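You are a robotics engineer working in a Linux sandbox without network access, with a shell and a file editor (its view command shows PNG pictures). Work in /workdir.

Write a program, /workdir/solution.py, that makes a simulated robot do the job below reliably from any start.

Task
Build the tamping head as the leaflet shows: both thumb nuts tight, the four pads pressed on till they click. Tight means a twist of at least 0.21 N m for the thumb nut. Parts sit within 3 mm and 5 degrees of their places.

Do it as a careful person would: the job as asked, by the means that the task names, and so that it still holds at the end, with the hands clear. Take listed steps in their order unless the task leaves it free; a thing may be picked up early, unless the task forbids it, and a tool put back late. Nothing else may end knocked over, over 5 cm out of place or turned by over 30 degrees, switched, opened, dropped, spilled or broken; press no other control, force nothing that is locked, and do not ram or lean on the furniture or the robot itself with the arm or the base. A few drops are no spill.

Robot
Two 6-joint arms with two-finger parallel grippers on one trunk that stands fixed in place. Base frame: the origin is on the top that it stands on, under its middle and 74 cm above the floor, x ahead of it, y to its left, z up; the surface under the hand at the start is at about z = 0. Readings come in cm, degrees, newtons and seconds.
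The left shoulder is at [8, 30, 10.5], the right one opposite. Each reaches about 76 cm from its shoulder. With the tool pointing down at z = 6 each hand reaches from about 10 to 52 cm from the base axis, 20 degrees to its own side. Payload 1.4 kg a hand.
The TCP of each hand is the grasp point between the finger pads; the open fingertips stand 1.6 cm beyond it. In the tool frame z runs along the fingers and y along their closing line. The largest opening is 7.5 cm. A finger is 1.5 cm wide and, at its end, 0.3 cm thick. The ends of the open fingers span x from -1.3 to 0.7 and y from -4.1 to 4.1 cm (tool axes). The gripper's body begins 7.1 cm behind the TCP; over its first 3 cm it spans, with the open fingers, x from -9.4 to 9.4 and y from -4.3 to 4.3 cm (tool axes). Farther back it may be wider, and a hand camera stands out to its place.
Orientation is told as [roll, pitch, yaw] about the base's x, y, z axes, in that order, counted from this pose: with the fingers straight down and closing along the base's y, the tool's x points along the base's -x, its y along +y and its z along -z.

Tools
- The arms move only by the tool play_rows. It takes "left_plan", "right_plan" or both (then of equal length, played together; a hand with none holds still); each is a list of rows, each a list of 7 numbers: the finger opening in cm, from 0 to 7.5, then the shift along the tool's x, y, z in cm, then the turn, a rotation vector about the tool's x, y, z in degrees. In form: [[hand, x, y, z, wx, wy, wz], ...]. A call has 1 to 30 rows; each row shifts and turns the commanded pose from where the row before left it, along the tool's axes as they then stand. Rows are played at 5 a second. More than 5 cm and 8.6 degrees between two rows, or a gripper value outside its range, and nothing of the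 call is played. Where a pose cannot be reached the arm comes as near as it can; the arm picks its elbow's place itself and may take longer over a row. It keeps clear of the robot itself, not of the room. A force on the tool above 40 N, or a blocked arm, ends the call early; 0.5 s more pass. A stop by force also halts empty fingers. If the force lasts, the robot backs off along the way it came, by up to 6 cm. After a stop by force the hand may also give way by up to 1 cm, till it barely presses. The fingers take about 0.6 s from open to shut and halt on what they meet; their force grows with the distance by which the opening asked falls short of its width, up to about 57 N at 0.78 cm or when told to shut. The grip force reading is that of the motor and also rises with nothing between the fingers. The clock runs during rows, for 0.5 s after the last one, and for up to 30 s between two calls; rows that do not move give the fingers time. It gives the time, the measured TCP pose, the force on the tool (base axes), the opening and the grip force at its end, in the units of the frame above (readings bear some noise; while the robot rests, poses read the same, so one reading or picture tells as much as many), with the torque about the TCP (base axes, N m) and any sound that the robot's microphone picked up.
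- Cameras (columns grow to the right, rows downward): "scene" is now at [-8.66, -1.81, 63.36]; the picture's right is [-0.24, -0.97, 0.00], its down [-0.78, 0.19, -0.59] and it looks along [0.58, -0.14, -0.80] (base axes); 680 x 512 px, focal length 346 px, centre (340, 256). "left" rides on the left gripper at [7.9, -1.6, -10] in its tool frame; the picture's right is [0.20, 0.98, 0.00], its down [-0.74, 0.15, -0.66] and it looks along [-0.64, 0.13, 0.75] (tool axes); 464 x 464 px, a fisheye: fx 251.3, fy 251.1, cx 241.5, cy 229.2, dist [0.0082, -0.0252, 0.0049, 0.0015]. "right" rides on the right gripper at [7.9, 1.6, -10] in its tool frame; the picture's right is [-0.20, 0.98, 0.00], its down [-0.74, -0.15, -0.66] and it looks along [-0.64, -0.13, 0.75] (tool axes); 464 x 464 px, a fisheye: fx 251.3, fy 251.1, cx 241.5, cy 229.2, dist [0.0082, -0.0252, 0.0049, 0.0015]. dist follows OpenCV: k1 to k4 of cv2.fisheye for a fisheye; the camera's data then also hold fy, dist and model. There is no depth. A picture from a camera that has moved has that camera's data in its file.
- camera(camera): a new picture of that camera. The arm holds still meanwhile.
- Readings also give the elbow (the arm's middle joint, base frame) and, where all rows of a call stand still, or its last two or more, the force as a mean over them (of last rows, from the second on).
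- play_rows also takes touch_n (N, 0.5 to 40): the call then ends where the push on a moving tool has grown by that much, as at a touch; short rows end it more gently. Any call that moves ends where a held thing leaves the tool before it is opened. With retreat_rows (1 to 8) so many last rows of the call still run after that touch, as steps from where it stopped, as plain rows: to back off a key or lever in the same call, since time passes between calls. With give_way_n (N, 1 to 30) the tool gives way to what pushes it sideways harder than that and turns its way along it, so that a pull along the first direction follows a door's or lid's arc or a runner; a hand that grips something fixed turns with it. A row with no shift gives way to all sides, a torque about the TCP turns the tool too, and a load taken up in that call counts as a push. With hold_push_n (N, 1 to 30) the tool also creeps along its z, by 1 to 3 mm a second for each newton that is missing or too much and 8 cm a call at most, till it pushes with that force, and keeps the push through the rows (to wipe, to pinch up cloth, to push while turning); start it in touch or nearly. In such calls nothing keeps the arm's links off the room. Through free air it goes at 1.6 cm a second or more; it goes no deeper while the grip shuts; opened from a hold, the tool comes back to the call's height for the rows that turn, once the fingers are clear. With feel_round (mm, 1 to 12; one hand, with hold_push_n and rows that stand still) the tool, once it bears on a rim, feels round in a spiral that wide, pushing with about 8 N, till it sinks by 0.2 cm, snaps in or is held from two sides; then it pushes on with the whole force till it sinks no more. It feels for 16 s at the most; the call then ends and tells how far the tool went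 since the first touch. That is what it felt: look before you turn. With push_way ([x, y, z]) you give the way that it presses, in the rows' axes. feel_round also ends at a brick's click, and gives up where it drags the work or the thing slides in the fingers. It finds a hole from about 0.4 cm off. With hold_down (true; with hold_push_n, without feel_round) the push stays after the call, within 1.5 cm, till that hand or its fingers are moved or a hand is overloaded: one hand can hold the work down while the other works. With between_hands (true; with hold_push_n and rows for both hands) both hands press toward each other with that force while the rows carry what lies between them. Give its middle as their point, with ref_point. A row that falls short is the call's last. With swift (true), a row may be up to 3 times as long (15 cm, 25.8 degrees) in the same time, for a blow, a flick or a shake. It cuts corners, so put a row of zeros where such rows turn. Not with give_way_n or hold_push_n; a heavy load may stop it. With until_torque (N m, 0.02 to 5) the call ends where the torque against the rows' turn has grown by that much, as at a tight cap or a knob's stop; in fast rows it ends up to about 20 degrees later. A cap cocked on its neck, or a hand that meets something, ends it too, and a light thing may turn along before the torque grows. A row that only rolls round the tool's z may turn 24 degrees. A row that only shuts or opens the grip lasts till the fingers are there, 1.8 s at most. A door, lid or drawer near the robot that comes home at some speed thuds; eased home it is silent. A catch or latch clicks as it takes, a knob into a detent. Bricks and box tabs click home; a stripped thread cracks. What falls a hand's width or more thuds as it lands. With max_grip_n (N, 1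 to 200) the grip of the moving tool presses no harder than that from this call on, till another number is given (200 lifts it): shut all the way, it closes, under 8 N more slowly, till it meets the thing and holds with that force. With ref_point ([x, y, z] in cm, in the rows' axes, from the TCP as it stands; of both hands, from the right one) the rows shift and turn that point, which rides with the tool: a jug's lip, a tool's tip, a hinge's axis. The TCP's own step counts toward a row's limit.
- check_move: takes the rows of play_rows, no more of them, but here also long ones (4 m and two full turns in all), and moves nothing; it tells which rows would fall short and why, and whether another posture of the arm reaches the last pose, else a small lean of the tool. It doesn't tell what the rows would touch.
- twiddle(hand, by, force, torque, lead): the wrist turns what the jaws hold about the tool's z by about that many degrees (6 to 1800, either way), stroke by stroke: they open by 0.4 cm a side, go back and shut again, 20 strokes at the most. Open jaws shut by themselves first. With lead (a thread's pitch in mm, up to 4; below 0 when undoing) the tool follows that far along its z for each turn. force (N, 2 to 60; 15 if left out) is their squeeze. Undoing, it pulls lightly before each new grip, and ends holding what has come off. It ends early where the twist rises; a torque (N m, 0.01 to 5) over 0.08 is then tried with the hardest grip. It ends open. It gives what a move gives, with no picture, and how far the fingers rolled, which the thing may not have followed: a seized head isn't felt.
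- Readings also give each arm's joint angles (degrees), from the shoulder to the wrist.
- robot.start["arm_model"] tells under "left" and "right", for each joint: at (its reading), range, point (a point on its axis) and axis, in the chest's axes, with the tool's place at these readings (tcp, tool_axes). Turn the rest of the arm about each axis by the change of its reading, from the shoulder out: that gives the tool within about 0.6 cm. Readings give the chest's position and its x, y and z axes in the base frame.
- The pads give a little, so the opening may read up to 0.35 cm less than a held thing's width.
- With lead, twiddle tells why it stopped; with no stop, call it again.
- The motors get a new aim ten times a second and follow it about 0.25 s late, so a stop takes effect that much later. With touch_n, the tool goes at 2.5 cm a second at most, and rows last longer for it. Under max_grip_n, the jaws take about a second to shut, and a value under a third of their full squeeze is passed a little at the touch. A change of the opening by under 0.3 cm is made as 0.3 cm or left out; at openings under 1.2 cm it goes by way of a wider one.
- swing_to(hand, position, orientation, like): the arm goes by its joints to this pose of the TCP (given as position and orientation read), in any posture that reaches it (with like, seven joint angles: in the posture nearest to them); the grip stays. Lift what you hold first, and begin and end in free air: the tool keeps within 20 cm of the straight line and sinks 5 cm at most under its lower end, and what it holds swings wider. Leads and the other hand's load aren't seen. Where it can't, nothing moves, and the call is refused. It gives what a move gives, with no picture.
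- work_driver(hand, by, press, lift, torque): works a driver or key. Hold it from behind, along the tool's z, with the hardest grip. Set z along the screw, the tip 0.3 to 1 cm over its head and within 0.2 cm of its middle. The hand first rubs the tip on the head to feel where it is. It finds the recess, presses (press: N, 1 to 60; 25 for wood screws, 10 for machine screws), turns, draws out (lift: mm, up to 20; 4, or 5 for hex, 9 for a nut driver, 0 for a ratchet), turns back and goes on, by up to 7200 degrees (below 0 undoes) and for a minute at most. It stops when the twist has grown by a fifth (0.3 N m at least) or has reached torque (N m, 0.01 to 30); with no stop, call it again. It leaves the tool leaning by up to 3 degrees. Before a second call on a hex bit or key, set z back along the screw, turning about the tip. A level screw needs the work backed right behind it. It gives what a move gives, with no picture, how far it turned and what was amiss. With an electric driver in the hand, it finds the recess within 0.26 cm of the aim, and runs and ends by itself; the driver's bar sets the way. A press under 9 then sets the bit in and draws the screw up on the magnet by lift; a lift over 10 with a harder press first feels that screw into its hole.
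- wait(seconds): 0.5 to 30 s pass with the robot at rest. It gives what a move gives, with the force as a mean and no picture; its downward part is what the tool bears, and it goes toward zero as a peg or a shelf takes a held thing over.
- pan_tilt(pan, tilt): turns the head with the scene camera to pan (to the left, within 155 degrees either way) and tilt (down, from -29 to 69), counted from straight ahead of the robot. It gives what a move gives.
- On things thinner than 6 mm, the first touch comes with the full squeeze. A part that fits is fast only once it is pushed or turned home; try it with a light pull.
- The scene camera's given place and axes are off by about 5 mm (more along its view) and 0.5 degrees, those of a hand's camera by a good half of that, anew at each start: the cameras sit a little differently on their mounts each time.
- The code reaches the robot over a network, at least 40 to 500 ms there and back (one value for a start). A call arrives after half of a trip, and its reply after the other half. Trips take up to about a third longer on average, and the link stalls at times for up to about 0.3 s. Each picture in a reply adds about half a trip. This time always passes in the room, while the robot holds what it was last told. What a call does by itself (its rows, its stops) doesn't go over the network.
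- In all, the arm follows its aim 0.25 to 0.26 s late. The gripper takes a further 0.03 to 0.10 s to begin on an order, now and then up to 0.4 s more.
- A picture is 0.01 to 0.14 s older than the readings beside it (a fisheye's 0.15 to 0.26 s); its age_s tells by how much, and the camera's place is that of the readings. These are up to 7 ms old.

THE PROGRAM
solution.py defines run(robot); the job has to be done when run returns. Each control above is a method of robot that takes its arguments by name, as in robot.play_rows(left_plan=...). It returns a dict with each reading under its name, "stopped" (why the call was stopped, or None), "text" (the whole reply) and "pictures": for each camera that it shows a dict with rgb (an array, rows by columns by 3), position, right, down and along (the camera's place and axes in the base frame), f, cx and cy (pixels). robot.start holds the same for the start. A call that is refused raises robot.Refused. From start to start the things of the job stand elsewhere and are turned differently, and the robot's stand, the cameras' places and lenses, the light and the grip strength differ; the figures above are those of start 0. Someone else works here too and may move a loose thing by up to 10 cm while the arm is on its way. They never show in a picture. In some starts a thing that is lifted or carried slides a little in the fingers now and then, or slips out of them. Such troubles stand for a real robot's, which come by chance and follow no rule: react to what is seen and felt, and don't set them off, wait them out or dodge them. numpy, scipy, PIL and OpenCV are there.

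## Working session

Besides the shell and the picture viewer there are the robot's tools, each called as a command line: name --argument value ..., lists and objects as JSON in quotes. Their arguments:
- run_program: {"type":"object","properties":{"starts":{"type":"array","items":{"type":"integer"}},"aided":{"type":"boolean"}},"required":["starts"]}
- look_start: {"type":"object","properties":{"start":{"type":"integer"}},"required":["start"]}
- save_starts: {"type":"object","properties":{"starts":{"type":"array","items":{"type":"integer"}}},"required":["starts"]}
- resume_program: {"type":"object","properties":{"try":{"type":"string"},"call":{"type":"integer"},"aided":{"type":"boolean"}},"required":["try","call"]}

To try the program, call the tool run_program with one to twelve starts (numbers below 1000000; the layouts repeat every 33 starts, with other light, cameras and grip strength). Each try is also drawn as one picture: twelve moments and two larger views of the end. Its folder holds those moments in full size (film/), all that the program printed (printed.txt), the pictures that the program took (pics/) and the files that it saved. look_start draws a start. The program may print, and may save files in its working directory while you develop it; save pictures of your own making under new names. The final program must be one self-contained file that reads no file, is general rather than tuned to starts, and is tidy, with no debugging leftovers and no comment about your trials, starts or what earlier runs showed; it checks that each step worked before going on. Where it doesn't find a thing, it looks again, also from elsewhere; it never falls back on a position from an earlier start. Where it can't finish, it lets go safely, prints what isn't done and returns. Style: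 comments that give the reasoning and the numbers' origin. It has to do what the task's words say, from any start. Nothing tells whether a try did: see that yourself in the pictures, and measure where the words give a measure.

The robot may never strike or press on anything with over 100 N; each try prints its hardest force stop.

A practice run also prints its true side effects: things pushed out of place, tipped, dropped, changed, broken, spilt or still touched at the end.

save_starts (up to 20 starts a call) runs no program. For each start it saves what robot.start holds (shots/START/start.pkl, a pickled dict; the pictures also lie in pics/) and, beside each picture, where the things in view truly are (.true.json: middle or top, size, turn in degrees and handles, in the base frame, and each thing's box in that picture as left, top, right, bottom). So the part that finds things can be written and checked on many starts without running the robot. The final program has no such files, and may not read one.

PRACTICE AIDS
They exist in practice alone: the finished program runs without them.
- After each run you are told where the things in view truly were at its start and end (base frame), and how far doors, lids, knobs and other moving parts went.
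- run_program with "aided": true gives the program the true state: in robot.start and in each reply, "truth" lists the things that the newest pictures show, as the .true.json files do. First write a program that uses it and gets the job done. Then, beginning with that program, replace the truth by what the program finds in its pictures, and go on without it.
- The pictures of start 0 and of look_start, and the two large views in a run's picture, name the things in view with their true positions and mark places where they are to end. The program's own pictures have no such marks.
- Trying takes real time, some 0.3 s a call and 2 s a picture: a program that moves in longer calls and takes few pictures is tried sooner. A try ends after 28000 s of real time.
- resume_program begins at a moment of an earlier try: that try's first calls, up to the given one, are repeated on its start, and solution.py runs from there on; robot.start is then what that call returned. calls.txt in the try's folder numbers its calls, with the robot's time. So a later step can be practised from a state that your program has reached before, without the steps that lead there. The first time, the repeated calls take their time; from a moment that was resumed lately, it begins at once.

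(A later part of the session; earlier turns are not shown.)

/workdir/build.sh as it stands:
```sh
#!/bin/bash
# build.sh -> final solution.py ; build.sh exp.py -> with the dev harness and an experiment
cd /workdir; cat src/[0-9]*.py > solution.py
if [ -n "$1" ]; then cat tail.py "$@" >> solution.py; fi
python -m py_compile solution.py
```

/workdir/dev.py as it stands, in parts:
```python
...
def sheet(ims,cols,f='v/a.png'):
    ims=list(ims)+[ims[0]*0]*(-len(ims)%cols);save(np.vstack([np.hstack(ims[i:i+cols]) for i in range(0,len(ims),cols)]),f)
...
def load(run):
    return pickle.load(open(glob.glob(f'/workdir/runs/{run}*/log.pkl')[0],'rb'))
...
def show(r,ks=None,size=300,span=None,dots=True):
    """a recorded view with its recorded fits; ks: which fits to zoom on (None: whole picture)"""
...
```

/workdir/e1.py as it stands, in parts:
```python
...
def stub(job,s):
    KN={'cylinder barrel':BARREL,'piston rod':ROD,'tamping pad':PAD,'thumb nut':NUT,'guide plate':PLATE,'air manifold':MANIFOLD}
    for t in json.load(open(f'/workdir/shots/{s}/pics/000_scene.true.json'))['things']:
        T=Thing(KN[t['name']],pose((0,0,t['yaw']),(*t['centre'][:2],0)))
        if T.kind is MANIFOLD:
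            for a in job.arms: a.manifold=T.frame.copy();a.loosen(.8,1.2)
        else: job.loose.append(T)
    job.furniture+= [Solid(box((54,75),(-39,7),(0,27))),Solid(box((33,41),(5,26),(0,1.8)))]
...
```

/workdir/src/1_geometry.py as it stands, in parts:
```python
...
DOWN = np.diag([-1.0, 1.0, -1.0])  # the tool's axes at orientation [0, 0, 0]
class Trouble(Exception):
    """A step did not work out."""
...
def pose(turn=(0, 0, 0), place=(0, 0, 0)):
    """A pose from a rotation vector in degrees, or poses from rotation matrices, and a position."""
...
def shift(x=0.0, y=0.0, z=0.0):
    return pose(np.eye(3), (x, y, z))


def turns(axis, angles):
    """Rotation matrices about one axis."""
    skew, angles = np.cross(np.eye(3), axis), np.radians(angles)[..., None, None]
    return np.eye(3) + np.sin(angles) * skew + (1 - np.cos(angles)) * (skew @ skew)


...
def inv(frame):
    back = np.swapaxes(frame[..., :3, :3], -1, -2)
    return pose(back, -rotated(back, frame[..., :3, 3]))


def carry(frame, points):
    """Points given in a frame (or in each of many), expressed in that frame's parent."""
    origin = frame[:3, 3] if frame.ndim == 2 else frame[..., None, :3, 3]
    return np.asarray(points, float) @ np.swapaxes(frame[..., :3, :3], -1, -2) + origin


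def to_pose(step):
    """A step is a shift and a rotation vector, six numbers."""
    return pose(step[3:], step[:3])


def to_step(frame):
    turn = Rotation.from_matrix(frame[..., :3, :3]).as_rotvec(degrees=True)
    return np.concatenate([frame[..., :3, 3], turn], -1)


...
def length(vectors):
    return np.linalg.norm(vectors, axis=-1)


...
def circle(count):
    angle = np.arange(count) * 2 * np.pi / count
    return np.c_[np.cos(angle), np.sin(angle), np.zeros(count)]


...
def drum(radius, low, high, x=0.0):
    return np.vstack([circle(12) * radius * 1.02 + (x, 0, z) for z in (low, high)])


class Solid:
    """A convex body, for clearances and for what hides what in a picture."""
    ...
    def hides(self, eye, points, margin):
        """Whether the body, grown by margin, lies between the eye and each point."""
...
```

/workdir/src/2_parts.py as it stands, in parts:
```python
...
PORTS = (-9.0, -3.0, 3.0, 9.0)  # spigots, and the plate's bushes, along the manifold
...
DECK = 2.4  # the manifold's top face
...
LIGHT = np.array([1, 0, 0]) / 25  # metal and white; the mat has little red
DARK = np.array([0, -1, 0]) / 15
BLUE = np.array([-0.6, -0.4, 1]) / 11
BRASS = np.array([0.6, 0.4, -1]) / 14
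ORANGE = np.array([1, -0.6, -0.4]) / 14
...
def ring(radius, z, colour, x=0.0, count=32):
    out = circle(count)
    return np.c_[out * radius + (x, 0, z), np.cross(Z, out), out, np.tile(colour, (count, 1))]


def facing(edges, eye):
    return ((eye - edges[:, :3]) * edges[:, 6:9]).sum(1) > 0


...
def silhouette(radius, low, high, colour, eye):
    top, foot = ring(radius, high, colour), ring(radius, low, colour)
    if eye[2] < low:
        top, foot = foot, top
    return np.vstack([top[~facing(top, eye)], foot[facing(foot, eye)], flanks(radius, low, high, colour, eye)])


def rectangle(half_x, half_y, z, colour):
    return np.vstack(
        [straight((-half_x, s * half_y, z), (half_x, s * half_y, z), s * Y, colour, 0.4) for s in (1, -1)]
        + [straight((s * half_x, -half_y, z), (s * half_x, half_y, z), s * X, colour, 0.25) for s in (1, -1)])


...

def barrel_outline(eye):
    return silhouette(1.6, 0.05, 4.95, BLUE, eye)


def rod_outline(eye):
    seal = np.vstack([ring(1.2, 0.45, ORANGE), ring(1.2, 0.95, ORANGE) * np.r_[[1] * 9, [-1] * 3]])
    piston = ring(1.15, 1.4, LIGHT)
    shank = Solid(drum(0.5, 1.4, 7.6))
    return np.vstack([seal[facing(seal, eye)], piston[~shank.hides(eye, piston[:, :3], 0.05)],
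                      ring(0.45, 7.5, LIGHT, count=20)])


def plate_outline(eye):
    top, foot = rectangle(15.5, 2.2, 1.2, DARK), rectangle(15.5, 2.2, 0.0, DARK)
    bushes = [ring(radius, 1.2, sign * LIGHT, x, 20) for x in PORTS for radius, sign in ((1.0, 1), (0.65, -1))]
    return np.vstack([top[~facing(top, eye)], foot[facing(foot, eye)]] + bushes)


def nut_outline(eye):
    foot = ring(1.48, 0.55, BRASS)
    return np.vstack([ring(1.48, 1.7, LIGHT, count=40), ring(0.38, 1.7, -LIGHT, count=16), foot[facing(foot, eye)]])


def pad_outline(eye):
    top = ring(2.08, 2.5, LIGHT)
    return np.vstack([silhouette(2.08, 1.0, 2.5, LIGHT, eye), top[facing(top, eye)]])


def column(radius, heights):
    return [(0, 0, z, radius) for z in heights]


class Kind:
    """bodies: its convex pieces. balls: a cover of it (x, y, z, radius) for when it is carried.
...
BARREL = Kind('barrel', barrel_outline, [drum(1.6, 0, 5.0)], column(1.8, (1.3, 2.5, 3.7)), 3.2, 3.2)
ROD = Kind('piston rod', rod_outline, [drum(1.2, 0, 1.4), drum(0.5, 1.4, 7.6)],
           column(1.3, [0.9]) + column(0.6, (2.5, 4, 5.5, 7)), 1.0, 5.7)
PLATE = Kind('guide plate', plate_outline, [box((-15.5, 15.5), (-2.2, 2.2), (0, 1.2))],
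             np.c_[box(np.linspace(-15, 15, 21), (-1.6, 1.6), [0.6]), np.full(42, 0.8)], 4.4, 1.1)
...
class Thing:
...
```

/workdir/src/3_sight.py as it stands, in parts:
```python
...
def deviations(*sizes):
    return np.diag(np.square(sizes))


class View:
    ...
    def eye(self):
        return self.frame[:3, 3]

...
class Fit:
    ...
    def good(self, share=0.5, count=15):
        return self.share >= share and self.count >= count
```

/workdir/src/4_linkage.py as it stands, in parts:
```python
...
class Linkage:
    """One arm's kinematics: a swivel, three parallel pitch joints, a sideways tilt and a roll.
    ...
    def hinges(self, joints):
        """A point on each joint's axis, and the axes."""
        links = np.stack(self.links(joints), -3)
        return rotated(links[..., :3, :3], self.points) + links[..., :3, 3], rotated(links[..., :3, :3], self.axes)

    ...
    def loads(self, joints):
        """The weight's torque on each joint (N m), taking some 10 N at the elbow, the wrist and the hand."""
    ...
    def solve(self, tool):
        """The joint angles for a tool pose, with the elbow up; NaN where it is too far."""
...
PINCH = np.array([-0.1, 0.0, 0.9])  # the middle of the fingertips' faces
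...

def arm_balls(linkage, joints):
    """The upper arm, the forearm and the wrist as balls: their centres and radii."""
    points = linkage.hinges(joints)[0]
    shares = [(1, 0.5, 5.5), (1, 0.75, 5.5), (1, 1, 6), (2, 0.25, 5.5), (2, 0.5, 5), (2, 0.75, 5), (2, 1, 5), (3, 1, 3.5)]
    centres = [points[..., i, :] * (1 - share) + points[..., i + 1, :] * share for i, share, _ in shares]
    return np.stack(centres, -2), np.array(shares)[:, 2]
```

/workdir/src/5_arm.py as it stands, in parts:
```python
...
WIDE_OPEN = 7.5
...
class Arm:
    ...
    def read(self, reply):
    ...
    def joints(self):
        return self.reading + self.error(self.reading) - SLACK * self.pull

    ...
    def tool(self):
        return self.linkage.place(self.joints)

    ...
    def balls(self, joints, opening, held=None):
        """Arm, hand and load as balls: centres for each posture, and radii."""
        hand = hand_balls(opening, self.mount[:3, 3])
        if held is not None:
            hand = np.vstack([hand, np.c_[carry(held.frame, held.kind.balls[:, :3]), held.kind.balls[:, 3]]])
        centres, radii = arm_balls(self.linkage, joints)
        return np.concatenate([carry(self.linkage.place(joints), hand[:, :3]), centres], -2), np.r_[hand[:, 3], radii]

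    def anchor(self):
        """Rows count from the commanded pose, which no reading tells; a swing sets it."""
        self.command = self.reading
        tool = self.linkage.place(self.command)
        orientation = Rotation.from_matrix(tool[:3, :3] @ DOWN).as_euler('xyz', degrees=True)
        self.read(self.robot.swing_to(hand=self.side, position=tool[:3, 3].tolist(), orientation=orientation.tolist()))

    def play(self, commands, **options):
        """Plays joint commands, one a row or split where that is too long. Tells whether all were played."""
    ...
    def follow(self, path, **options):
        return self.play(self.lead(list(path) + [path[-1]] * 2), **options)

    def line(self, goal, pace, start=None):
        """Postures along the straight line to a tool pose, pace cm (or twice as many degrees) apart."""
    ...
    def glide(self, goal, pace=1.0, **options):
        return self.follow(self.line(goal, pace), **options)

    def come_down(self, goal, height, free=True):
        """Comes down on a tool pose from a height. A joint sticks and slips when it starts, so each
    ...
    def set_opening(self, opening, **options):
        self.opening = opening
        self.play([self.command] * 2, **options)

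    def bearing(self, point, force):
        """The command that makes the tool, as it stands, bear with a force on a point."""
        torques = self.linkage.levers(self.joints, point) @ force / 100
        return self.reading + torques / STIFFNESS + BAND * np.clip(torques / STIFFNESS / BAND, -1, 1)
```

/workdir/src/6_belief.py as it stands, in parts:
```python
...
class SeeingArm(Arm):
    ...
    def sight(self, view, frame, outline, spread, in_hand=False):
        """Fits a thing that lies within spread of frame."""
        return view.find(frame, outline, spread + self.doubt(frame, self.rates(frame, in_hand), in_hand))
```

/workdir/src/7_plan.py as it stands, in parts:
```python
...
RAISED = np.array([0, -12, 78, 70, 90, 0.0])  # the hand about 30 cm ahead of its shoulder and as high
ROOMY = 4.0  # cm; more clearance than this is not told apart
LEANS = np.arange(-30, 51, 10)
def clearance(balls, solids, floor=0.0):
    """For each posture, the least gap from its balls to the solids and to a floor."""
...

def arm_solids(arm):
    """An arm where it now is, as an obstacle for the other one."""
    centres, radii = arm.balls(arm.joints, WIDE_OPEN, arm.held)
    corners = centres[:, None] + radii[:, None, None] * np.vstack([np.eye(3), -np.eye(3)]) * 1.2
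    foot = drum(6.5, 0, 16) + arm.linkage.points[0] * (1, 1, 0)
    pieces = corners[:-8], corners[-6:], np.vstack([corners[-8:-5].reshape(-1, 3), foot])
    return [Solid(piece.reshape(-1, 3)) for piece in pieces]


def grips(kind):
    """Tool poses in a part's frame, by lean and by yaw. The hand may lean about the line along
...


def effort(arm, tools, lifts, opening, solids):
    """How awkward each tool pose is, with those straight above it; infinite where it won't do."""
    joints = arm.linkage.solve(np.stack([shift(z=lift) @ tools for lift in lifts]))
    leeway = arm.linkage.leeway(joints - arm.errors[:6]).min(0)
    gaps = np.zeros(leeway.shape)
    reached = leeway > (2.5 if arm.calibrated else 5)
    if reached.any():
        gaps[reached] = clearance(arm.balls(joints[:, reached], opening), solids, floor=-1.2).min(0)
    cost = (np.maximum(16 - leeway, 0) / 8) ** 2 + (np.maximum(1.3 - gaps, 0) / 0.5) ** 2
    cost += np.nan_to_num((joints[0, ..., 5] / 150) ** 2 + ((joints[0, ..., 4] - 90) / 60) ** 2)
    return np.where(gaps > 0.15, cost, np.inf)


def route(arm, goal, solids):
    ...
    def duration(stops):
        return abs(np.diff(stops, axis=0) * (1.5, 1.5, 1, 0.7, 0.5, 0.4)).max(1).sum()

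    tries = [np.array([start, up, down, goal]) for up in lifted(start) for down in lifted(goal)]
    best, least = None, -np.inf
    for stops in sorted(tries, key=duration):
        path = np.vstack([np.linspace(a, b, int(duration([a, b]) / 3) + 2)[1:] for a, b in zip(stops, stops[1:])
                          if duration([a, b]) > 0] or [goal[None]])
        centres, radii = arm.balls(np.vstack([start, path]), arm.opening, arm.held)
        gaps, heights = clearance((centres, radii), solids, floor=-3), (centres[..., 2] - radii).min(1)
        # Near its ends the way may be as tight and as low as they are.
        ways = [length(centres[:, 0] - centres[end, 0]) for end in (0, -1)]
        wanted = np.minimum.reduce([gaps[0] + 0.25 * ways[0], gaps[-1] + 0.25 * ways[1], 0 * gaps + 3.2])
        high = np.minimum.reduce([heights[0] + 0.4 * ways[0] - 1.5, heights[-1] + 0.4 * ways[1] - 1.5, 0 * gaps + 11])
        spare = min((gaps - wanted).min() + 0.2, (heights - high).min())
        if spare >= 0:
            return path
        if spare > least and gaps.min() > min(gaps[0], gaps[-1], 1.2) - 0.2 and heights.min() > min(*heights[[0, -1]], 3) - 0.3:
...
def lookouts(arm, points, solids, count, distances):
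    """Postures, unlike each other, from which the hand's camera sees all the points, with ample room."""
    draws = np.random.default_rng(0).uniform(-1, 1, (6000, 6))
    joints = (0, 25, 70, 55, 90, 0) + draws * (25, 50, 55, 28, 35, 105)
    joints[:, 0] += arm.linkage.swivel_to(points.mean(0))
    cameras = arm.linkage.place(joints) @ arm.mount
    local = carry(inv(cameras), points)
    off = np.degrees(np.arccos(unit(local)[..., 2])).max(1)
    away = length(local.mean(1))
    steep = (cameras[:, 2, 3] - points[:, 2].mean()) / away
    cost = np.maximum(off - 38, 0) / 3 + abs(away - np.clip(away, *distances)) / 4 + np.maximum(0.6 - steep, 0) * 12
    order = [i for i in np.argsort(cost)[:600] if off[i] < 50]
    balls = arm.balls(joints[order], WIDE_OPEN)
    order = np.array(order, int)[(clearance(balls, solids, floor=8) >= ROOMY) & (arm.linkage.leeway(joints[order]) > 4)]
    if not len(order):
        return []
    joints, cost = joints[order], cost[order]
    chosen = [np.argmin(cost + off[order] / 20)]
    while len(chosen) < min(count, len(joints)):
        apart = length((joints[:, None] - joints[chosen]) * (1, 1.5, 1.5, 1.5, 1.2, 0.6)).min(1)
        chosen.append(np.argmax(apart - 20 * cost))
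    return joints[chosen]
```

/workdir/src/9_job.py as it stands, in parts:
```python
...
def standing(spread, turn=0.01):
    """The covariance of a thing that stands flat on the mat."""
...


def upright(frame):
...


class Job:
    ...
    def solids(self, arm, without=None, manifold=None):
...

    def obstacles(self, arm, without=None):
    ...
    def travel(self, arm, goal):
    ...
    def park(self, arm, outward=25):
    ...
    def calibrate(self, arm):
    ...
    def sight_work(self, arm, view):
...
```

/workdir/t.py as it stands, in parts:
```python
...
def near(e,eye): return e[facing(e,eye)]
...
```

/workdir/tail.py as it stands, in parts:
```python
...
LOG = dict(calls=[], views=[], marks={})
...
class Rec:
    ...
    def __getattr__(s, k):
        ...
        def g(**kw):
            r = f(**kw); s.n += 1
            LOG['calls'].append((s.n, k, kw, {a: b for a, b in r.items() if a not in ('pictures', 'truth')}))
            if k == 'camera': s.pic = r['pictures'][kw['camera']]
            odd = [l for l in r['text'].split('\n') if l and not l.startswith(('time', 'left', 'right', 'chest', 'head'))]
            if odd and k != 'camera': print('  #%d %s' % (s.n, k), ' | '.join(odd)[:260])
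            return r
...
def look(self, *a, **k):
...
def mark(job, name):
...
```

```bash
cd /workdir && python - <<'EOF'
p='src/2_parts.py';s=open(p).read()
a=s.index('def barrel_outline');b=s.index('def column(')
s=s[:a]+'''def barrel_outline(eye):
    return silhouette(1.58, 0.0, 4.95, BLUE, eye)


def tip_outline(eye):
    """A piston rod's chamfered tip and the dark groove under it."""
    return np.vstack([near(ring(0.59, 7.45, LIGHT, count=20), eye), far(ring(0.48, 7.6, LIGHT, count=20), eye),
                      near(ring(0.59, 7.06, LIGHT, count=12), eye)])


def rod_outline(eye):
    piston = ring(1.21, 1.5, STEEL)
    shank = Solid(drum(0.6, 1.5, 7.6))  # it mirrors its surroundings and shows no edge of its own
    return np.vstack([piston[~shank.hides(eye, piston[:, :3], 0.05)], near(ring(1.26, 0.6, ORANGE), eye),
                      tip_outline(eye)])


def plate_outline(eye):
    top, foot = rectangle(15.5, 2.2, 1.2, DARK), rectangle(15.5, 2.2, 0.0, DARK)
    bushes = [ring(radius, 1.2, sign * LIGHT, x, 20) for x in PORTS for radius, sign in ((0.97, 1), (0.62, -1))]
    return np.vstack([far(top, eye), near(foot, eye)] + bushes)


def nut_outline(eye):
    return np.vstack([ring(1.48, 1.7, LIGHT, count=40), ring(0.4, 1.7, -LIGHT, count=16),
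                      near(ring(1.48, 0.7, BRASS), eye)])


def pad_outline(eye):
    return np.vstack([silhouette(2.1, 1.18, 2.5, LIGHT, eye), near(ring(2.1, 2.5, LIGHT), eye)])


'''+s[b:]
s=s.replace('''def facing(edges, eye):
    return ((eye - edges[:, :3]) * edges[:, 6:9]).sum(1) > 0
''','''def near(edges, eye):
    return edges[((eye - edges[:, :3]) * edges[:, 6:9]).sum(1) > 0]


def far(edges, eye):
    return edges[((eye - edges[:, :3]) * edges[:, 6:9]).sum(1) <= 0]
''')
s=s.replace("top[~facing(top, eye)], foot[facing(foot, eye)], flanks","far(top, eye), near(foot, eye), flanks")
s=s.replace("DARK = np","STEEL = np.array([0, 0, 1]) / 22  # the same, where it borders on orange\nDARK = np")
s=s.replace("[drum(1.2, 0, 1.4), drum(0.5, 1.4, 7.6)]","[drum(1.25, 0, 1.5), drum(0.6, 1.5, 7.6)]").replace("column(0.6, (2.5, 4, 5.5, 7)), 1.0, 5.7","column(0.7, (2.5, 4, 5.5, 7)), 1.2, 5.7")
open(p,'w').write(s)

p='src/7_plan.py';s=open(p).read()
s=s.replace('''def arm_solids(arm):''','''def room(arm, joints, balls, solids, floor):
    """The clearance of an arm, also that of its hand and load from its own foot and upper arm."""
    centres, radii = balls
    gaps = clearance(balls, solids, floor)
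    shoulder, elbow = np.moveaxis(arm.linkage.hinges(joints)[0][..., None, 1:3, :], -2, 0)
    for start, end, radius in (arm.linkage.points[0] * (1, 1, 0), shoulder, 5.5), (shoulder, elbow, 4.5):
        span, offsets = end - start, centres[..., :-ARM_BALLS, :] - start
        share = np.clip((offsets * span).sum(-1) / (span * span).sum(-1), 0, 1)
        gaps = np.minimum(gaps, (length(offsets - share[..., None] * span) - radius - radii[:-ARM_BALLS]).min(-1))
    return gaps


def arm_solids(arm):''')
s=s.replace("corners[:-8], corners[-6:], np.vstack([corners[-8:-5]","corners[:-ARM_BALLS], corners[-6:], np.vstack([corners[-ARM_BALLS:-5]")
s=s.replace("        gaps[reached] = clearance(arm.balls(joints[:, reached], opening), solids, floor=-1.2).min(0)","        gaps[reached] = room(arm, joints[:, reached], arm.balls(joints[:, reached], opening), solids, -1.2).min(0)")
s=s.replace('''        centres, radii = arm.balls(np.vstack([start, path]), arm.opening, arm.held)
        gaps, heights = clearance((centres, radii), solids, floor=-3), (centres[..., 2] - radii).min(1)''','''        postures = np.vstack([start, path])
        centres, radii = arm.balls(postures, arm.opening, arm.held)
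        gaps, heights = room(arm, postures, (centres, radii), solids, -3), (centres[..., 2] - radii).min(1)''')
s=s.replace("(clearance(balls, solids, floor=8) >= ROOMY)","(room(arm, joints[order], balls, solids, 8) >= ROOMY)")
open(p,'w').write(s)
p='src/4_linkage.py';s=open(p).read()
a=s.index('def arm_balls')
s=s[:a]+'''# The upper arm, the forearm and the wrist as balls: after which joint, how far on to the next, radius.
LIMBS = [(1, 0.5, 5.5), (1, 0.75, 5.5), (1, 1, 6), (2, 0.25, 5.5), (2, 0.5, 5), (2, 0.75, 5), (2, 1, 5), (3, 1, 3.5)]
ARM_BALLS = len(LIMBS)


def arm_balls(linkage, joints):
    points = linkage.hinges(joints)[0]
    centres = [points[..., i, :] * (1 - share) + points[..., i + 1, :] * share for i, share, _ in LIMBS]
    return np.stack(centres, -2), np.array(LIMBS)[:, 2]
'''
open(p,'w').write(s)
p='tail.py';s=open(p).read()
s=s.replace("if l and not l.startswith(('time', 'left', 'right', 'chest', 'head'))]","if l and l.split(':')[0] not in r and 'allow a turn' not in l]")
open(p,'w').write(s)
EOF
cat >> src/9_job.py <<'EOF'

    # ---- taking a part

    def refine(self, arm, thing, spread):
        """Looks at a part on the mat to find just where it stands."""
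        view = arm.look(self.solids(arm, thing))
        fit = arm.sight(view, thing.frame, thing.kind.outline, standing(spread, 2 * spread * (thing.kind is PLATE) + 0.01))
        if not fit.good(0.5):
            raise Trouble(f'the {thing.kind.name} is not where it was')
        thing.frame = upright(fit.frame)

    def pick(self, arm, thing, grip):
        kind = thing.kind
        arm.opening = min(kind.width + 2.6, WIDE_OPEN)
        self.travel(arm, arm.linkage.solve(shift(z=4.5) @ thing.frame @ grip))
        self.refine(arm, thing, 0.8)
        arm.come_down(shift(z=0.3) @ thing.frame @ grip, 3.5)
        self.refine(arm, thing, 0.15)
        for attempt in range(4):
            miss = to_step(inv(thing.frame) @ arm.tool @ inv(grip))
            print('  pick miss', miss)
            if length(miss[:2]) < 0.15 and abs(miss[2]) < 0.15:
                break
            arm.come_down(thing.frame @ grip, 1.0)
        arm.set_opening(0, max_grip_n=GRIP)
        arm.play([arm.command] * 4)
        print('  gap', arm.gap, arm.reply[arm.side + '_gripper_force'], to_step(inv(thing.frame) @ arm.tool @ inv(grip)))
        self.loose.remove(thing)
        arm.held = Thing(kind, inv(arm.tool) @ thing.frame)
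        arm.held.frame[1, 3] = 0
        self.sight_held(arm, arm.look(self.solids(arm)))
        arm.glide(shift(z=4) @ arm.tool)

    def sight_held(self, arm, view):
        held = arm.held
        axes = held.frame[:3, :3].T @ Y  # the fingers' closing line in the part's frame
        across = np.outer(axes, axes)
        spread = np.zeros((6, 6))
        spread[:3, :3] = 0.04 ** 2 * across + 0.2 ** 2 * (np.eye(3) - across)
        spread[3:, 3:] = 2.0 ** 2 * across + 0.4 ** 2 * (np.eye(3) - across)
        pinch = carry(inv(held.frame), PINCH)
        lever = np.eye(6)
        lever[:3, 3:] = np.radians(np.cross(np.eye(3), pinch))
        fit = arm.sight(view, arm.tool @ held.frame, held.kind.outline, lever @ spread @ lever.T, in_hand=True)
        new = inv(arm.tool) @ fit.frame
        print('  held', to_step(inv(held.frame) @ new), '%.2f %d' % (fit.share, fit.count), 'sd', np.sqrt(np.diag(fit.covariance)))
        if fit.good(0.4):
            held.frame = new
        return fit.good(0.4)
GRIP = 35
EOF
cat > e2.py <<'EOF'
def plan(job,kind,seat,lift,near=None,leans=None):
    best=(np.inf,);G=grips(kind)
    for a in job.arms:
        pl=effort(a,a.manifold@seat@G,(0,lift),kind.width+1,job.solids(a)+job.furniture).min(1)
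        for t in job.loose:
            if t.kind is not kind: continue
            pk=effort(a,t.frame@G,(0,4.5),min(7.5,kind.width+2.6),job.solids(a,t)+job.furniture)
            c=pk+pl[:,None]+((LEANS[:,None]-10)/30)**2;i=np.unravel_index(np.argmin(c),c.shape)
            if c[i]<best[0]: best=(c[i],a,t,G[i],LEANS[i[0]])
    print('plan',kind.name,best[0],best[1].side,best[2].place,best[4]);return best[1:4]
def hover(job,a,seat,entry,lift):
    yaws=pose(turns(Z,np.array([0,180]) if a.held.kind is PLATE else np.arange(0,360,10)))
    c=effort(a,a.manifold@seat@yaws@inv(a.held.frame),(0,lift),a.gap+1,job.obstacles(a));seat=seat@yaws[np.argmin(c)]
    job.travel(a,a.linkage.solve(shift(z=lift)@a.manifold@seat@inv(a.held.frame)))
    return seat
def aimat(job,a):
    v=a.look(job.solids(a));job.sight_held(a,v);v.blockers+=a.held.solids(a.tool);old=a.manifold
    M=job.sight_work(a,v);print('  work',None if M is None else to_step(inv(old)@M),'%.2f %d'%(v.rec['fits'][-1]['share'],v.rec['fits'][-1]['count']))
    return a.manifold if M is None else M
def off(a,S): return to_step(inv(S)@a.tool@a.held.frame)
def main(robot):
    job=Job(robot);stub(job,0)
    for a in job.arms: a.anchor();job.park(a)
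    for a in job.arms:
        job.calibrate(a);job.park(a)
    mark(job,'cal')
    for n,x in enumerate(PORTS[:2]):
        seat=shift(x,0,DECK);a,t,g=plan(job,BARREL,seat,2.4)
        job.pick(a,t,g);seat=hover(job,a,seat,.65,2.4)
        S=aimat(job,a)@seat
        a.come_down(shift(z=1.0)@S@inv(a.held.frame),1.2);print('arr',off(a,S))
        S=aimat(job,a)@seat;print('arr',off(a,S));mark(job,'over%d'%n)
        for i in range(4):
            if length(off(a,S)[:2])<.07: break
            a.come_down(shift(z=1.0)@S@inv(a.held.frame),1.0);print('arr',off(a,S))
        a.glide(shift(z=-.1)@S@inv(a.held.frame),.15);print('down',off(a,S),a.reply[a.side+'_mean force'])
        for F in (4,8,14,22,30):
            a.play(list(np.linspace(a.command,a.bearing((a.tool@a.held.frame)[:3,3],-F*Z),4))+[a.bearing((a.tool@a.held.frame)[:3,3],-F*Z)]*2)
            print('press',F,off(a,S),a.reply[a.side+'_contact_force'])
        a.play([a.reading]*3);S2=aimat(job,a)@seat;print('rest',off(a,S2))
        a.set_opening(BARREL.width+1.2);a.held=None;job.fitted.append(Thing(BARREL,seat))
        a.glide(shift(z=4)@a.tool)
        v=a.look(job.solids(a,job.fitted[-1]));f=a.sight(v,a.manifold@seat,barrel_outline,deviations(.3,.3,.3,2,2,.01));print('check',to_step(inv(a.manifold@seat)@f.frame),f.share)
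        job.park(a);mark(job,'barrel%d'%n)
EOF
sed -i '/^def main/,$d' e1.py; ./build.sh e1.py e2.py
```

```text
(no output)
```

run_program --starts '[0]'

```text
start 0: the program ran to its end; ended at 347 s after 136 calls; force stops 1, the hardest at 40 N; side effects: none; picture: runs/011_start0/film.png
truly, at the start (base frame, cm): air manifold middle [32.7, -12.9, 5.0], turned -88.0 degrees; cylinder barrel middle [27.3, 13.0, 2.5], turned 71.0 degrees; piston rod middle [46.0, -6.0, 3.8], turned -93.0 degrees; cylinder barrel middle [24.7, 20.1, 2.5], turned -67.0 degrees; piston rod middle [59.8, 10.8, 3.8], turned -145.0 degrees; cylinder barrel middle [47.6, -0.9, 2.5], turned -129.0 degrees; piston rod middle [19.9, 14.7, 3.8], turned -167.0 degrees; cylinder barrel middle [54.3, 17.6, 2.5], turned -174.0 degrees; piston rod middle [47.6, 6.5, 3.8], turned -158.0 degrees; guide plate middle [19.9, -17.8, 0.6], turned -110.0 degrees; tamping pad middle [47.4, -44.7, 1.3], turned 23.0 degrees; tamping pad middle [34.1, -49.2, 1.3], turned -152.0 degrees; tamping pad middle [47.4, -20.1, 1.3], turned -72.0 degrees; tamping pad middle [24.1, -38.0, 1.3], turned 120.0 degrees; thumb nut middle [38.9, -32.8, 0.9], turned 21.0 degrees; thumb nut middle [43.2, -12.7, 0.9], turned 131.0 degrees
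truly, at the end (base frame, cm): air manifold middle [32.7, -12.9, 5.0], turned -88.0 degrees; cylinder barrel middle [32.4, -3.9, 4.9], turned 47.0 degrees; piston rod middle [46.0, -6.0, 3.8], turned -93.0 degrees; cylinder barrel middle [24.7, 20.1, 2.5], turned -67.0 degrees; piston rod middle [59.8, 10.8, 3.8], turned -145.0 degrees; cylinder barrel middle [47.6, -0.9, 2.5], turned -129.0 degrees; piston rod middle [19.9, 14.7, 3.8], turned -167.0 degrees; cylinder barrel middle [32.3, -9.1, 5.2], turned 128.0 degrees; piston rod middle [47.6, 6.5, 3.8], turned -158.0 degrees; guide plate middle [19.9, -17.8, 0.6], turned -110.0 degrees; tamping pad middle [47.4, -44.7, 1.3], turned 23.0 degrees; tamping pad middle [34.1, -49.2, 1.3], turned -152.0 degrees; tamping pad middle [47.4, -20.1, 1.3], turned -72.0 degrees; tamping pad middle [24.1, -38.0, 1.3], turned 120.0 degrees; thumb nut middle [38.9, -32.8, 0.9], turned 21.0 degrees; thumb nut middle [43.2, -12.7, 0.9], turned 131.0 degrees
0 sd [0.03 0.05 0.07 1.43 0.6  0.46]
  work [ 0.05  0.06  0.06  0.01 -0.06 -0.08] 0.78 115
arr [-0.06  0.06  1.02  0.31 -0.41 -0.21]
MARK over0 call 77
arr [-0.16  0.29  0.6   0.75 -0.04  0.01]
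arr [-0.   -0.01  0.66  0.07 -0.23 -0.12]
down [ 0.01 -0.11  0.26 -0.1  -0.16 -0.12] [1.25, -2.36, 0.86]
press 4 [-0.14 -0.04 -0.09  0.03 -0.43 -0.33] [0.2, 0.7, 5.4]
press 8 [-0.04 -0.   -0.15  0.2  -0.38 -0.33] [1.1, -1.2, 12.7]
press 14 [-0.09  0.06 -0.24  0.4  -0.46 -0.46] [2.1, -1.2, 17.7]
press 22 [-0.07  0.2  -0.49  0.84 -0.4  -0.45] [-0.5, 1.5, 24.1]
press 30 [-0.01  0.06 -1.13  1.34 -0.35 -0.26] [1.3, -0.6, 1.7]
  held [-0.1  -0.17  0.   -0.43  0.23  0.03] 0.21 3 sd [0.04 0.16 0.21 1.85 0.77 0.46]
  work [ 0.1  -0.04  0.04 -0.05 -0.05 -0.18] 0.80 121
rest [ 0.06  0.04 -1.1   1.24 -0.39 -0.15]
check [-0.18 -0.48 -0.42  0.03  1.12 -0.06] 1.0
MARK barrel0 call 94
plan barrel 0.12127399350638896 left [54.3 17.6  0. ] 20
  pick miss [ 0.28 -0.15  0.45 -0.51 -0.09 -0.12]
  pick miss [ 0.09 -0.09  0.27 -0.01  0.25 -0.05]
  pick miss [ 0.21 -0.    0.16 -0.1  -0.03  0.21]
  pick miss [ 0.14 -0.11 -0.03 -0.06 -0.24 -0.38]
  gap 3.04 32.7 [ 0.29 -0.   -0.28 -0.14 -0.46  0.08]
  held [-0.   -0.05  0.05  0.04  0.42 -0.03] 1.00 35 sd [0.05 0.02 0.04 0.63 1.54 0.46]
  held [-0.06 -0.01 -0.01  0.2   0.8  -0.02] 0.83 29 sd [0.06 0.03 0.04 0.66 1.59 0.46]
  work [ 0.14  0.06  0.07 -0.   -0.16  0.07] 0.79 86
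arr [ 0.51  0.03  0.6   0.03 -0.96 -0.18]
  held [ 0.05 -0.01  0.01  0.07  0.17  0.01] 0.83 29 sd [0.05 0.03 0.04 0.65 1.57 0.46]
  work [ 0.1   0.03  0.01 -0.02 -0.1  -0.03] 0.77 83
arr [ 0.53  0.02  0.67  0.11 -0.73 -0.1 ]
MARK over1 call 117
arr [ 0.32  0.01  0.66  0.03 -0.69 -0.26]
arr [ 0.38 -0.02  0.66 -0.34 -0.59 -0.24]
arr [ 0.52  0.13  0.64 -0.04 -0.89 -0.37]
arr [ 0.52  0.02  0.64  0.08 -0.83 -0.1 ]
down [ 0.44 -0.    0.6   0.08 -0.42 -0.06] [-0.09, -2.19, 9.74]
press 4 [ 0.5   0.17  0.61  0.22 -0.19 -0.41] [0.5, -2.7, 8.8]
press 8 [ 0.59  0.17  0.49  0.09 -0.26 -0.4 ] [2.0, -2.7, 13.2]
press 14 [ 0.75  0.18  0.33 -0.02 -0.33 -0.47] [1.2, -1.6, 18.8]
press 22 [ 1.14  0.11 -0.1  -0.36 -1.05 -0.54] [-0.4, -0.2, 24.8]
press 30 [ 1.8  -0.42 -1.42 -2.25 -2.56 -0.53] [1.6, -2.7, 31.9]
  held [-0.28  0.08  0.57  0.32  0.98 -0.01] 0.36 10 sd [0.19 0.08 0.08 0.77 1.84 0.46]
  work [ 0.09 -0.12 -0.   -0.11 -0.08 -0.16] 0.79 81
rest [ 1.06 -0.48 -0.36 -1.93  0.26 -0.07]
check [ 0.18 -0.1  -0.16  1.49  0.88  0.07] 0.7547169811320755
MARK barrel1 call 136
calls 136 real 348
```

```bash
cd /workdir && cut -c1-220 runs/011_start0/printed.txt | head -14; cat > t.py <<'EOF'
from dev import *
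L=load('011');V=[r for r in L['views'] if r['n']>61]
print([(r['n'],[f['name'][:3] for f in r['fits']]) for r in V])
sheet([show(r,None,400) for r in V if r['held'] or r['n'] in(94,136)][1:],3)
for c in L['calls']:
    if 82<=c[0]<=89 and c[1]=='play_rows': print(c[0],c[3]['left_finger_gap'],c[3]['left_position'],c[3]['stopped'])
EOF
python t.py
```

```text
MARK cal call 57
plan barrel 0.011656084938087183 left [27.3 13.   0. ] 10
  pick miss [-0.03  0.22  0.21  0.21 -0.04 -0.18]
  pick miss [ 0.03 -0.01 -0.05 -0.04 -0.17 -0.12]
  gap 3.08 32.6 [ 0.04  0.02 -0.1   0.03 -0.29 -0.23]
  held [-0.01 -0.01  0.05 -0.29  0.21  0.01] 1.00 36 sd [0.02 0.04 0.07 1.39 0.58 0.46]
  held [-0.01 -0.08 -0.04 -0.47  0.15 -0.01] 1.00 35 sd [0.02 0.05 0.07 1.41 0.6  0.46]
  work [ 0.07  0.1   0.07  0.04 -0.09 -0.02] 0.83 129
arr [-0.09 -0.02  1.04 -0.19 -0.21 -0.31]
  held [ 0.02  0.08  0.04  0.51 -0.14  0.01] 0.83 30 sd [0.03 0.05 0.07 1.43 0.6  0.46]
  work [ 0.05  0.06  0.06  0.01 -0.06 -0.08] 0.78 115
arr [-0.06  0.06  1.02  0.31 -0.41 -0.21]
MARK over0 call 77
arr [-0.16  0.29  0.6   0.75 -0.04  0.01]
[(64, ['bar']), (69, ['bar']), (74, ['bar', 'man']), (77, ['bar', 'man']), (88, ['bar', 'man']), (92, ['bar']), (98, ['bar']), (101, ['bar']), (109, ['bar']), (114, ['bar', 'man']), (117, ['bar', 'man']), (130, ['bar', 'man']), (134, ['bar'])]
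82 3.04 [31.92, -4.0, 6.46] None
83 3.04 [31.87, -4.01, 6.37] None
84 3.04 [31.77, -3.94, 6.12] None
85 3.04 [31.98, -3.99, 5.53] stopped in row 5 (left hand): the force on the tool passed its limit at 40 N (the readings are from after the stop); the commanded pose is now the measured one
86 3.04 [31.98, -4.0, 5.56] None
87 3.04 [31.98, -4.0, 5.56] None
89 4.45 [31.99, -3.99, 5.55] None
```

View /workdir/v/a.png

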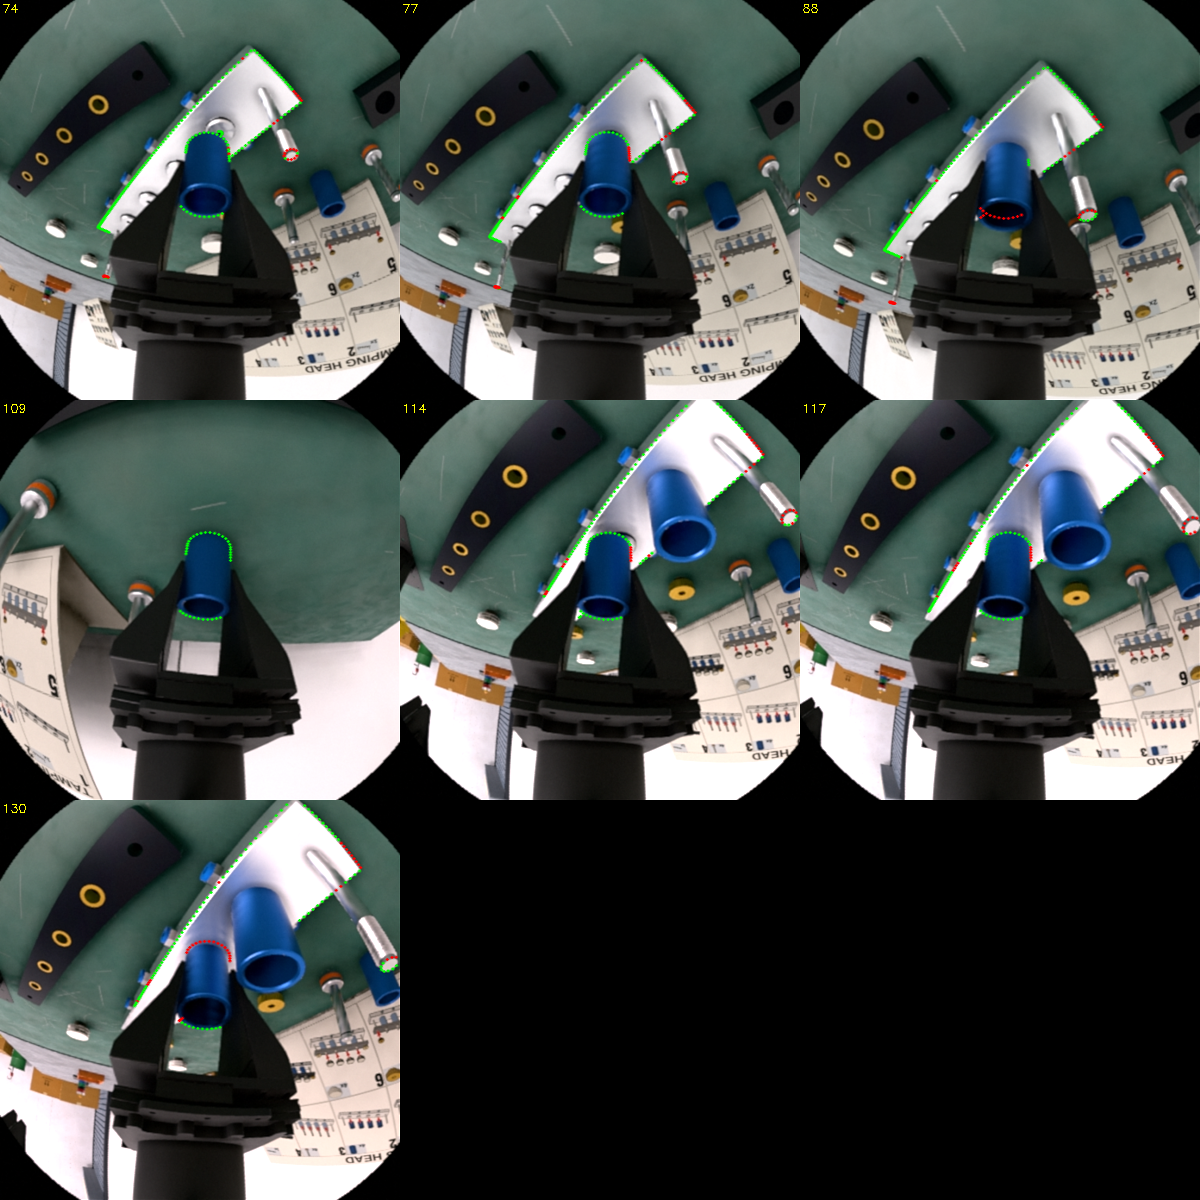

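```bash
cd /workdir && cat >> dev.py <<'EOF'
def lags(L,start=None):
    """per play_rows call: side, n, commands (all rows), reading before, reading after, reply"""
    start=start or list(L['marks'].values())[0]['start'];out=[];K={h:Linkage(start,h) for h in('left','right')};C={};Q={}
    rd=lambda r,h:pose(Rotation.from_euler('xyz',r[h+'_orientation'],degrees=True).as_matrix()@DOWN,r[h+'_position'])
    for n,k,kw,r in L['calls']:
        if k=='swing_to': h=kw['hand'];C[h]=pose(Rotation.from_euler('xyz',kw['orientation'],degrees=True).as_matrix()@DOWN,kw['position']);Q[h]=K[h].solve(rd(r,h))
        if k=='play_rows':
            h='left' if 'left_plan' in kw else 'right';cs=[]
            if h not in C: continue
            for row in kw[h+'_plan']: C[h]=C[h]@to_pose(np.array(row[1:]));cs.append(C[h])
            q=K[h].solve(rd(r,h));out.append(dict(h=h,n=n,c=K[h].solve(np.array(cs)),q0=Q[h],q=q,r=r,K=K[h]));Q[h]=q
            if 'now the measured' in r['text']: C[h]=rd(r,h)
    return out
EOF
cat > t.py <<'EOF'
from dev import *
import matplotlib;matplotlib.use('Agg');import matplotlib.pyplot as plt
D=[d for d in lags(load('010'))+[d for d in lags(load('011')) if d['n']<77 or 93<d['n']<107] if len(d['c'])>4 and not d['r']['stopped'] and 'out of' not in d['r']['text'] and abs(d['c'][-1]-d['c'][-2]).max()<.05]
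fig,ax=plt.subplots(2,6,figsize=(16,7))
for i,h in enumerate(('left','right')):
    E=[d for d in D if d['h']==h];lag=np.array([d['c'][-1]-d['q'] for d in E]);ld=np.array([d['K'].loads(d['q']) for d in E]);q=np.array([d['q'] for d in E])
    sp=np.array([d['c'][-3]-d['c'][-5] for d in E])/2
    for j in range(6):
        x=ld[:,j] if j in(1,2,3,4) else q[:,j]
        ax[i,j].scatter(x,lag[:,j],c=np.where(abs(sp[:,j])<.02,'k',np.where(abs(sp[:,j])<.6,np.where(sp[:,j]>0,'r','b'),np.where(sp[:,j]>0,'orange','c'))),s=14);ax[i,j].grid();ax[i,j].set_title(f'{h} J{j+1}');ax[i,j].set_ylim(-1.6,1.6)
plt.tight_layout();plt.savefig('v/a.png',dpi=85)
EOF
python t.py
```

```text
Traceback (most recent call last):
  File "/workdir/t.py", line 2, in <module>
    import matplotlib;matplotlib.use('Agg');import matplotlib.pyplot as plt
    ^^^^^^^^^^^^^^^^^
ModuleNotFoundError: No module named 'matplotlib'
```

View /workdir/v/a.png

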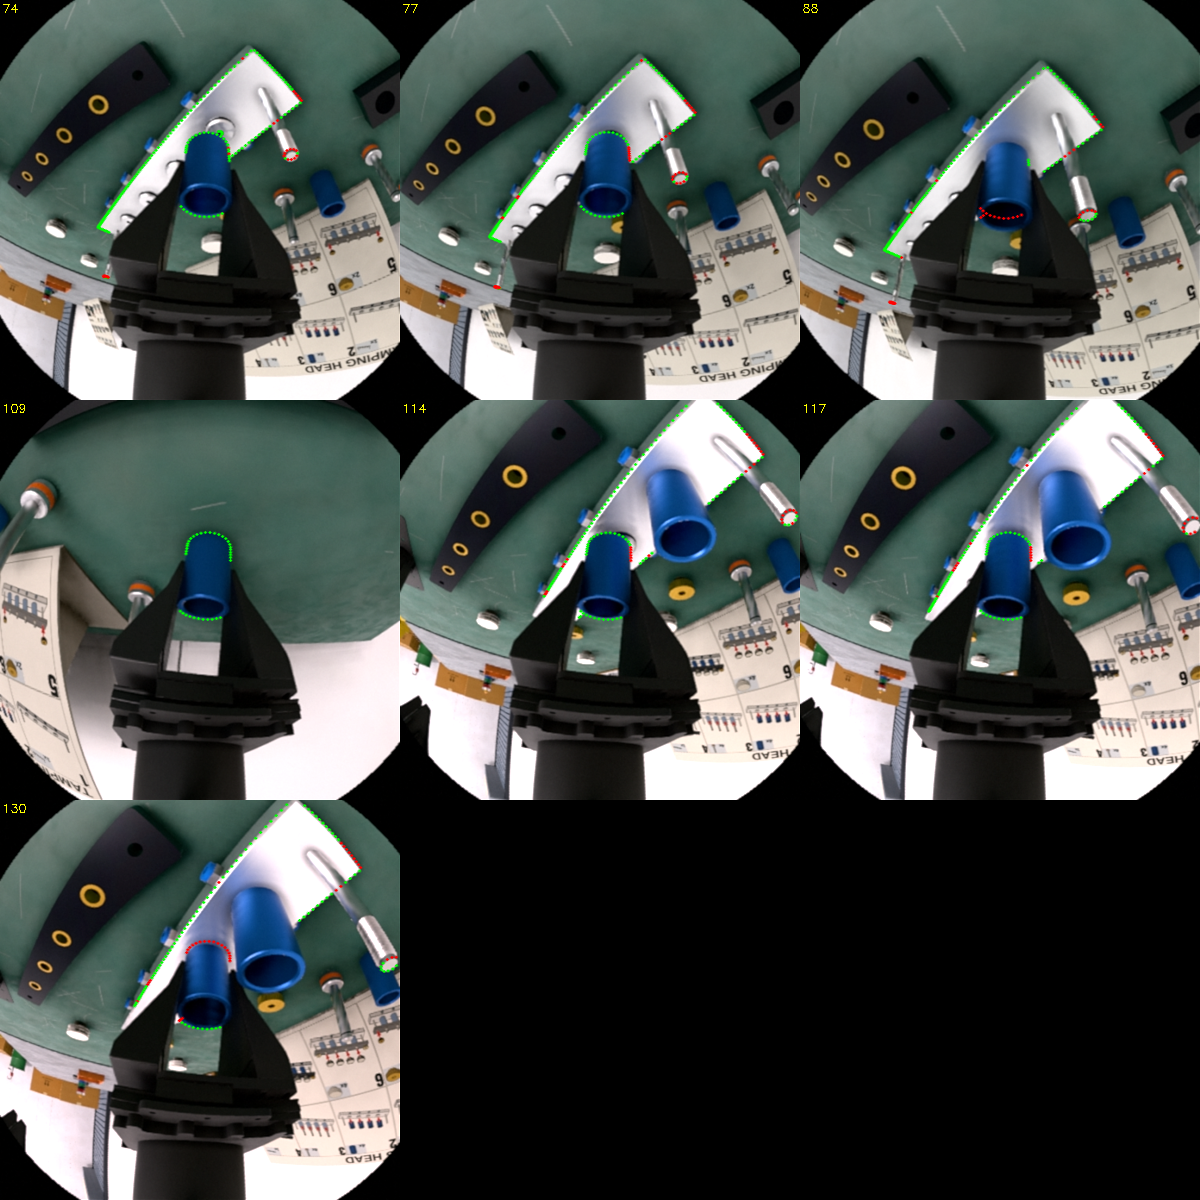

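```bash
cd /workdir && cat >> dev.py <<'EOF'
def plot(x,y,c=None,ylim=None,title='',size=(230,260),xlim=None):
    W,H=size;im=np.full((H,W,3),255,np.uint8);x=np.asarray(x,float);y=np.asarray(y,float);xl=xlim or (x.min(),x.max()+1e-6);yl=ylim or (y.min(),y.max()+1e-6)
    fx=lambda a:int(8+(a-xl[0])/(xl[1]-xl[0])*(W-16));fy=lambda a:int(H-14-(a-yl[0])/(yl[1]-yl[0])*(H-28))
    for g in np.arange(np.ceil(yl[0]*2),yl[1]*2+.01)/2 if yl[1]-yl[0]<6 else np.linspace(*yl,5): cv2.line(im,(0,fy(g)),(W,fy(g)),(150,)*3 if g==0 else (225,)*3)
    for i in range(len(x)): cv2.circle(im,(fx(x[i]),fy(y[i])),2,c[i] if c else (0,0,0),-1)
    cv2.putText(im,f'{title} y{yl[0]:.1f}..{yl[1]:.1f}',(2,11),0,.38,(0,0,0));cv2.putText(im,f'x {xl[0]:.2f}..{xl[1]:.2f}',(2,H-3),0,.38,(0,0,0));im[:,-1]=0;return im
EOF
cat > t.py <<'EOF'
from dev import *
D=[d for d in lags(load('010'))+[d for d in lags(load('011')) if d['n']<77 or 93<d['n']<107] if len(d['c'])>4 and not d['r']['stopped'] and 'out of' not in d['r']['text'] and abs(d['c'][-1]-d['c'][-2]).max()<.05]
ims=[]
for i,h in enumerate(('left','right')):
    E=[d for d in D if d['h']==h];lag=np.array([d['c'][-1]-d['q'] for d in E]);ld=np.array([d['K'].loads(d['q']) for d in E]);q=np.array([d['q'] for d in E])
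    sp=np.array([d['c'][-3]-d['c'][-5] for d in E])/2
    for j in range(6):
        x=ld[:,j] if j in(1,2,3,4) else q[:,j]
        ims.append(plot(x,lag[:,j],[(0,0,0) if abs(s)<.02 else ((255,0,0) if s>0 else (0,0,255)) if abs(s)<.6 else (255,170,0) if s>0 else (0,200,200) for s in sp[:,j]],(-1.6,1.6),f'{h} J{j+1}'))
sheet(ims,6)
EOF
python t.py
```

```text
(no output)
```

View /workdir/v/a.png

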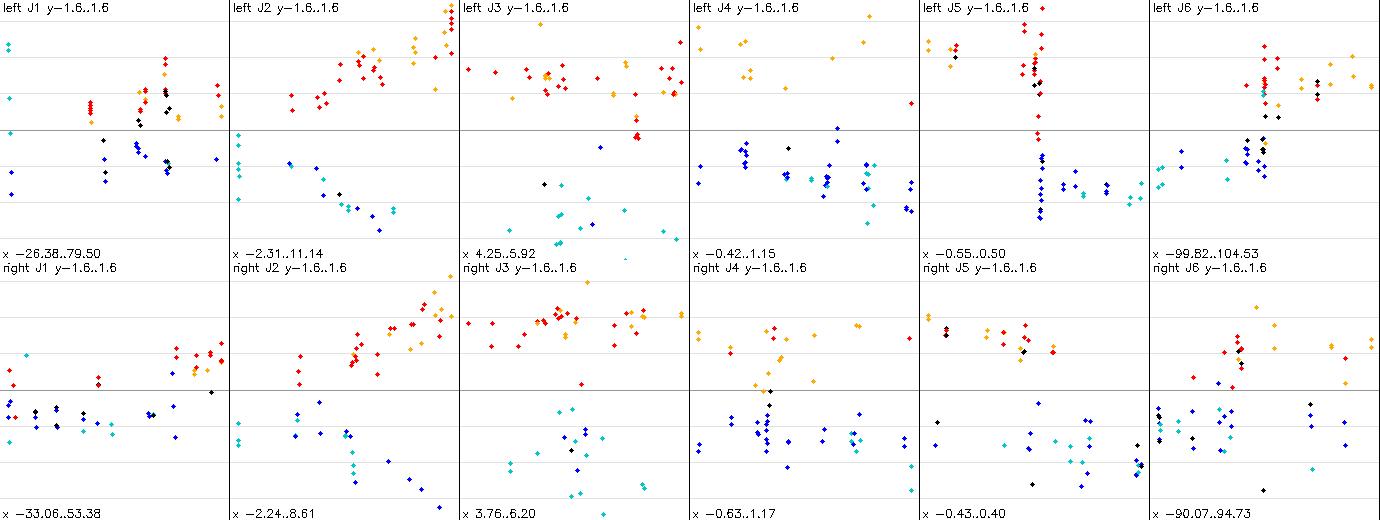

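```bash
cd /workdir && cat > e3.py <<'EOF'
def main(robot):
    job=Job(robot);rng=np.random.default_rng(1);LOG['steps']=[];mark(job,'s')
    for a,q0 in ((job.arms[0],[0,45,45,55,90,20]),(job.arms[1],[0,5,85,65,80,-30])):
        a.anchor();q0=np.array(q0,float);a.follow([RAISED,q0])
        for i in range(130):
            way=np.where(rng.random(6)<.5+np.clip((q0-a.reading)/4,-.45,.45),1,-1);lag=way*rng.uniform(.2,2.8,6)*(.6,1.1,1,.9,.9,.8)
            q=a.reading;p=a.command-q;a.play([q+lag]*(1+i%2));LOG['steps'].append((a.side,i,q,p,lag,a.command-a.reading,a.linkage.loads(q)))
        a.follow([RAISED])
EOF
./build.sh e3.py
```

```text
(no output)
```

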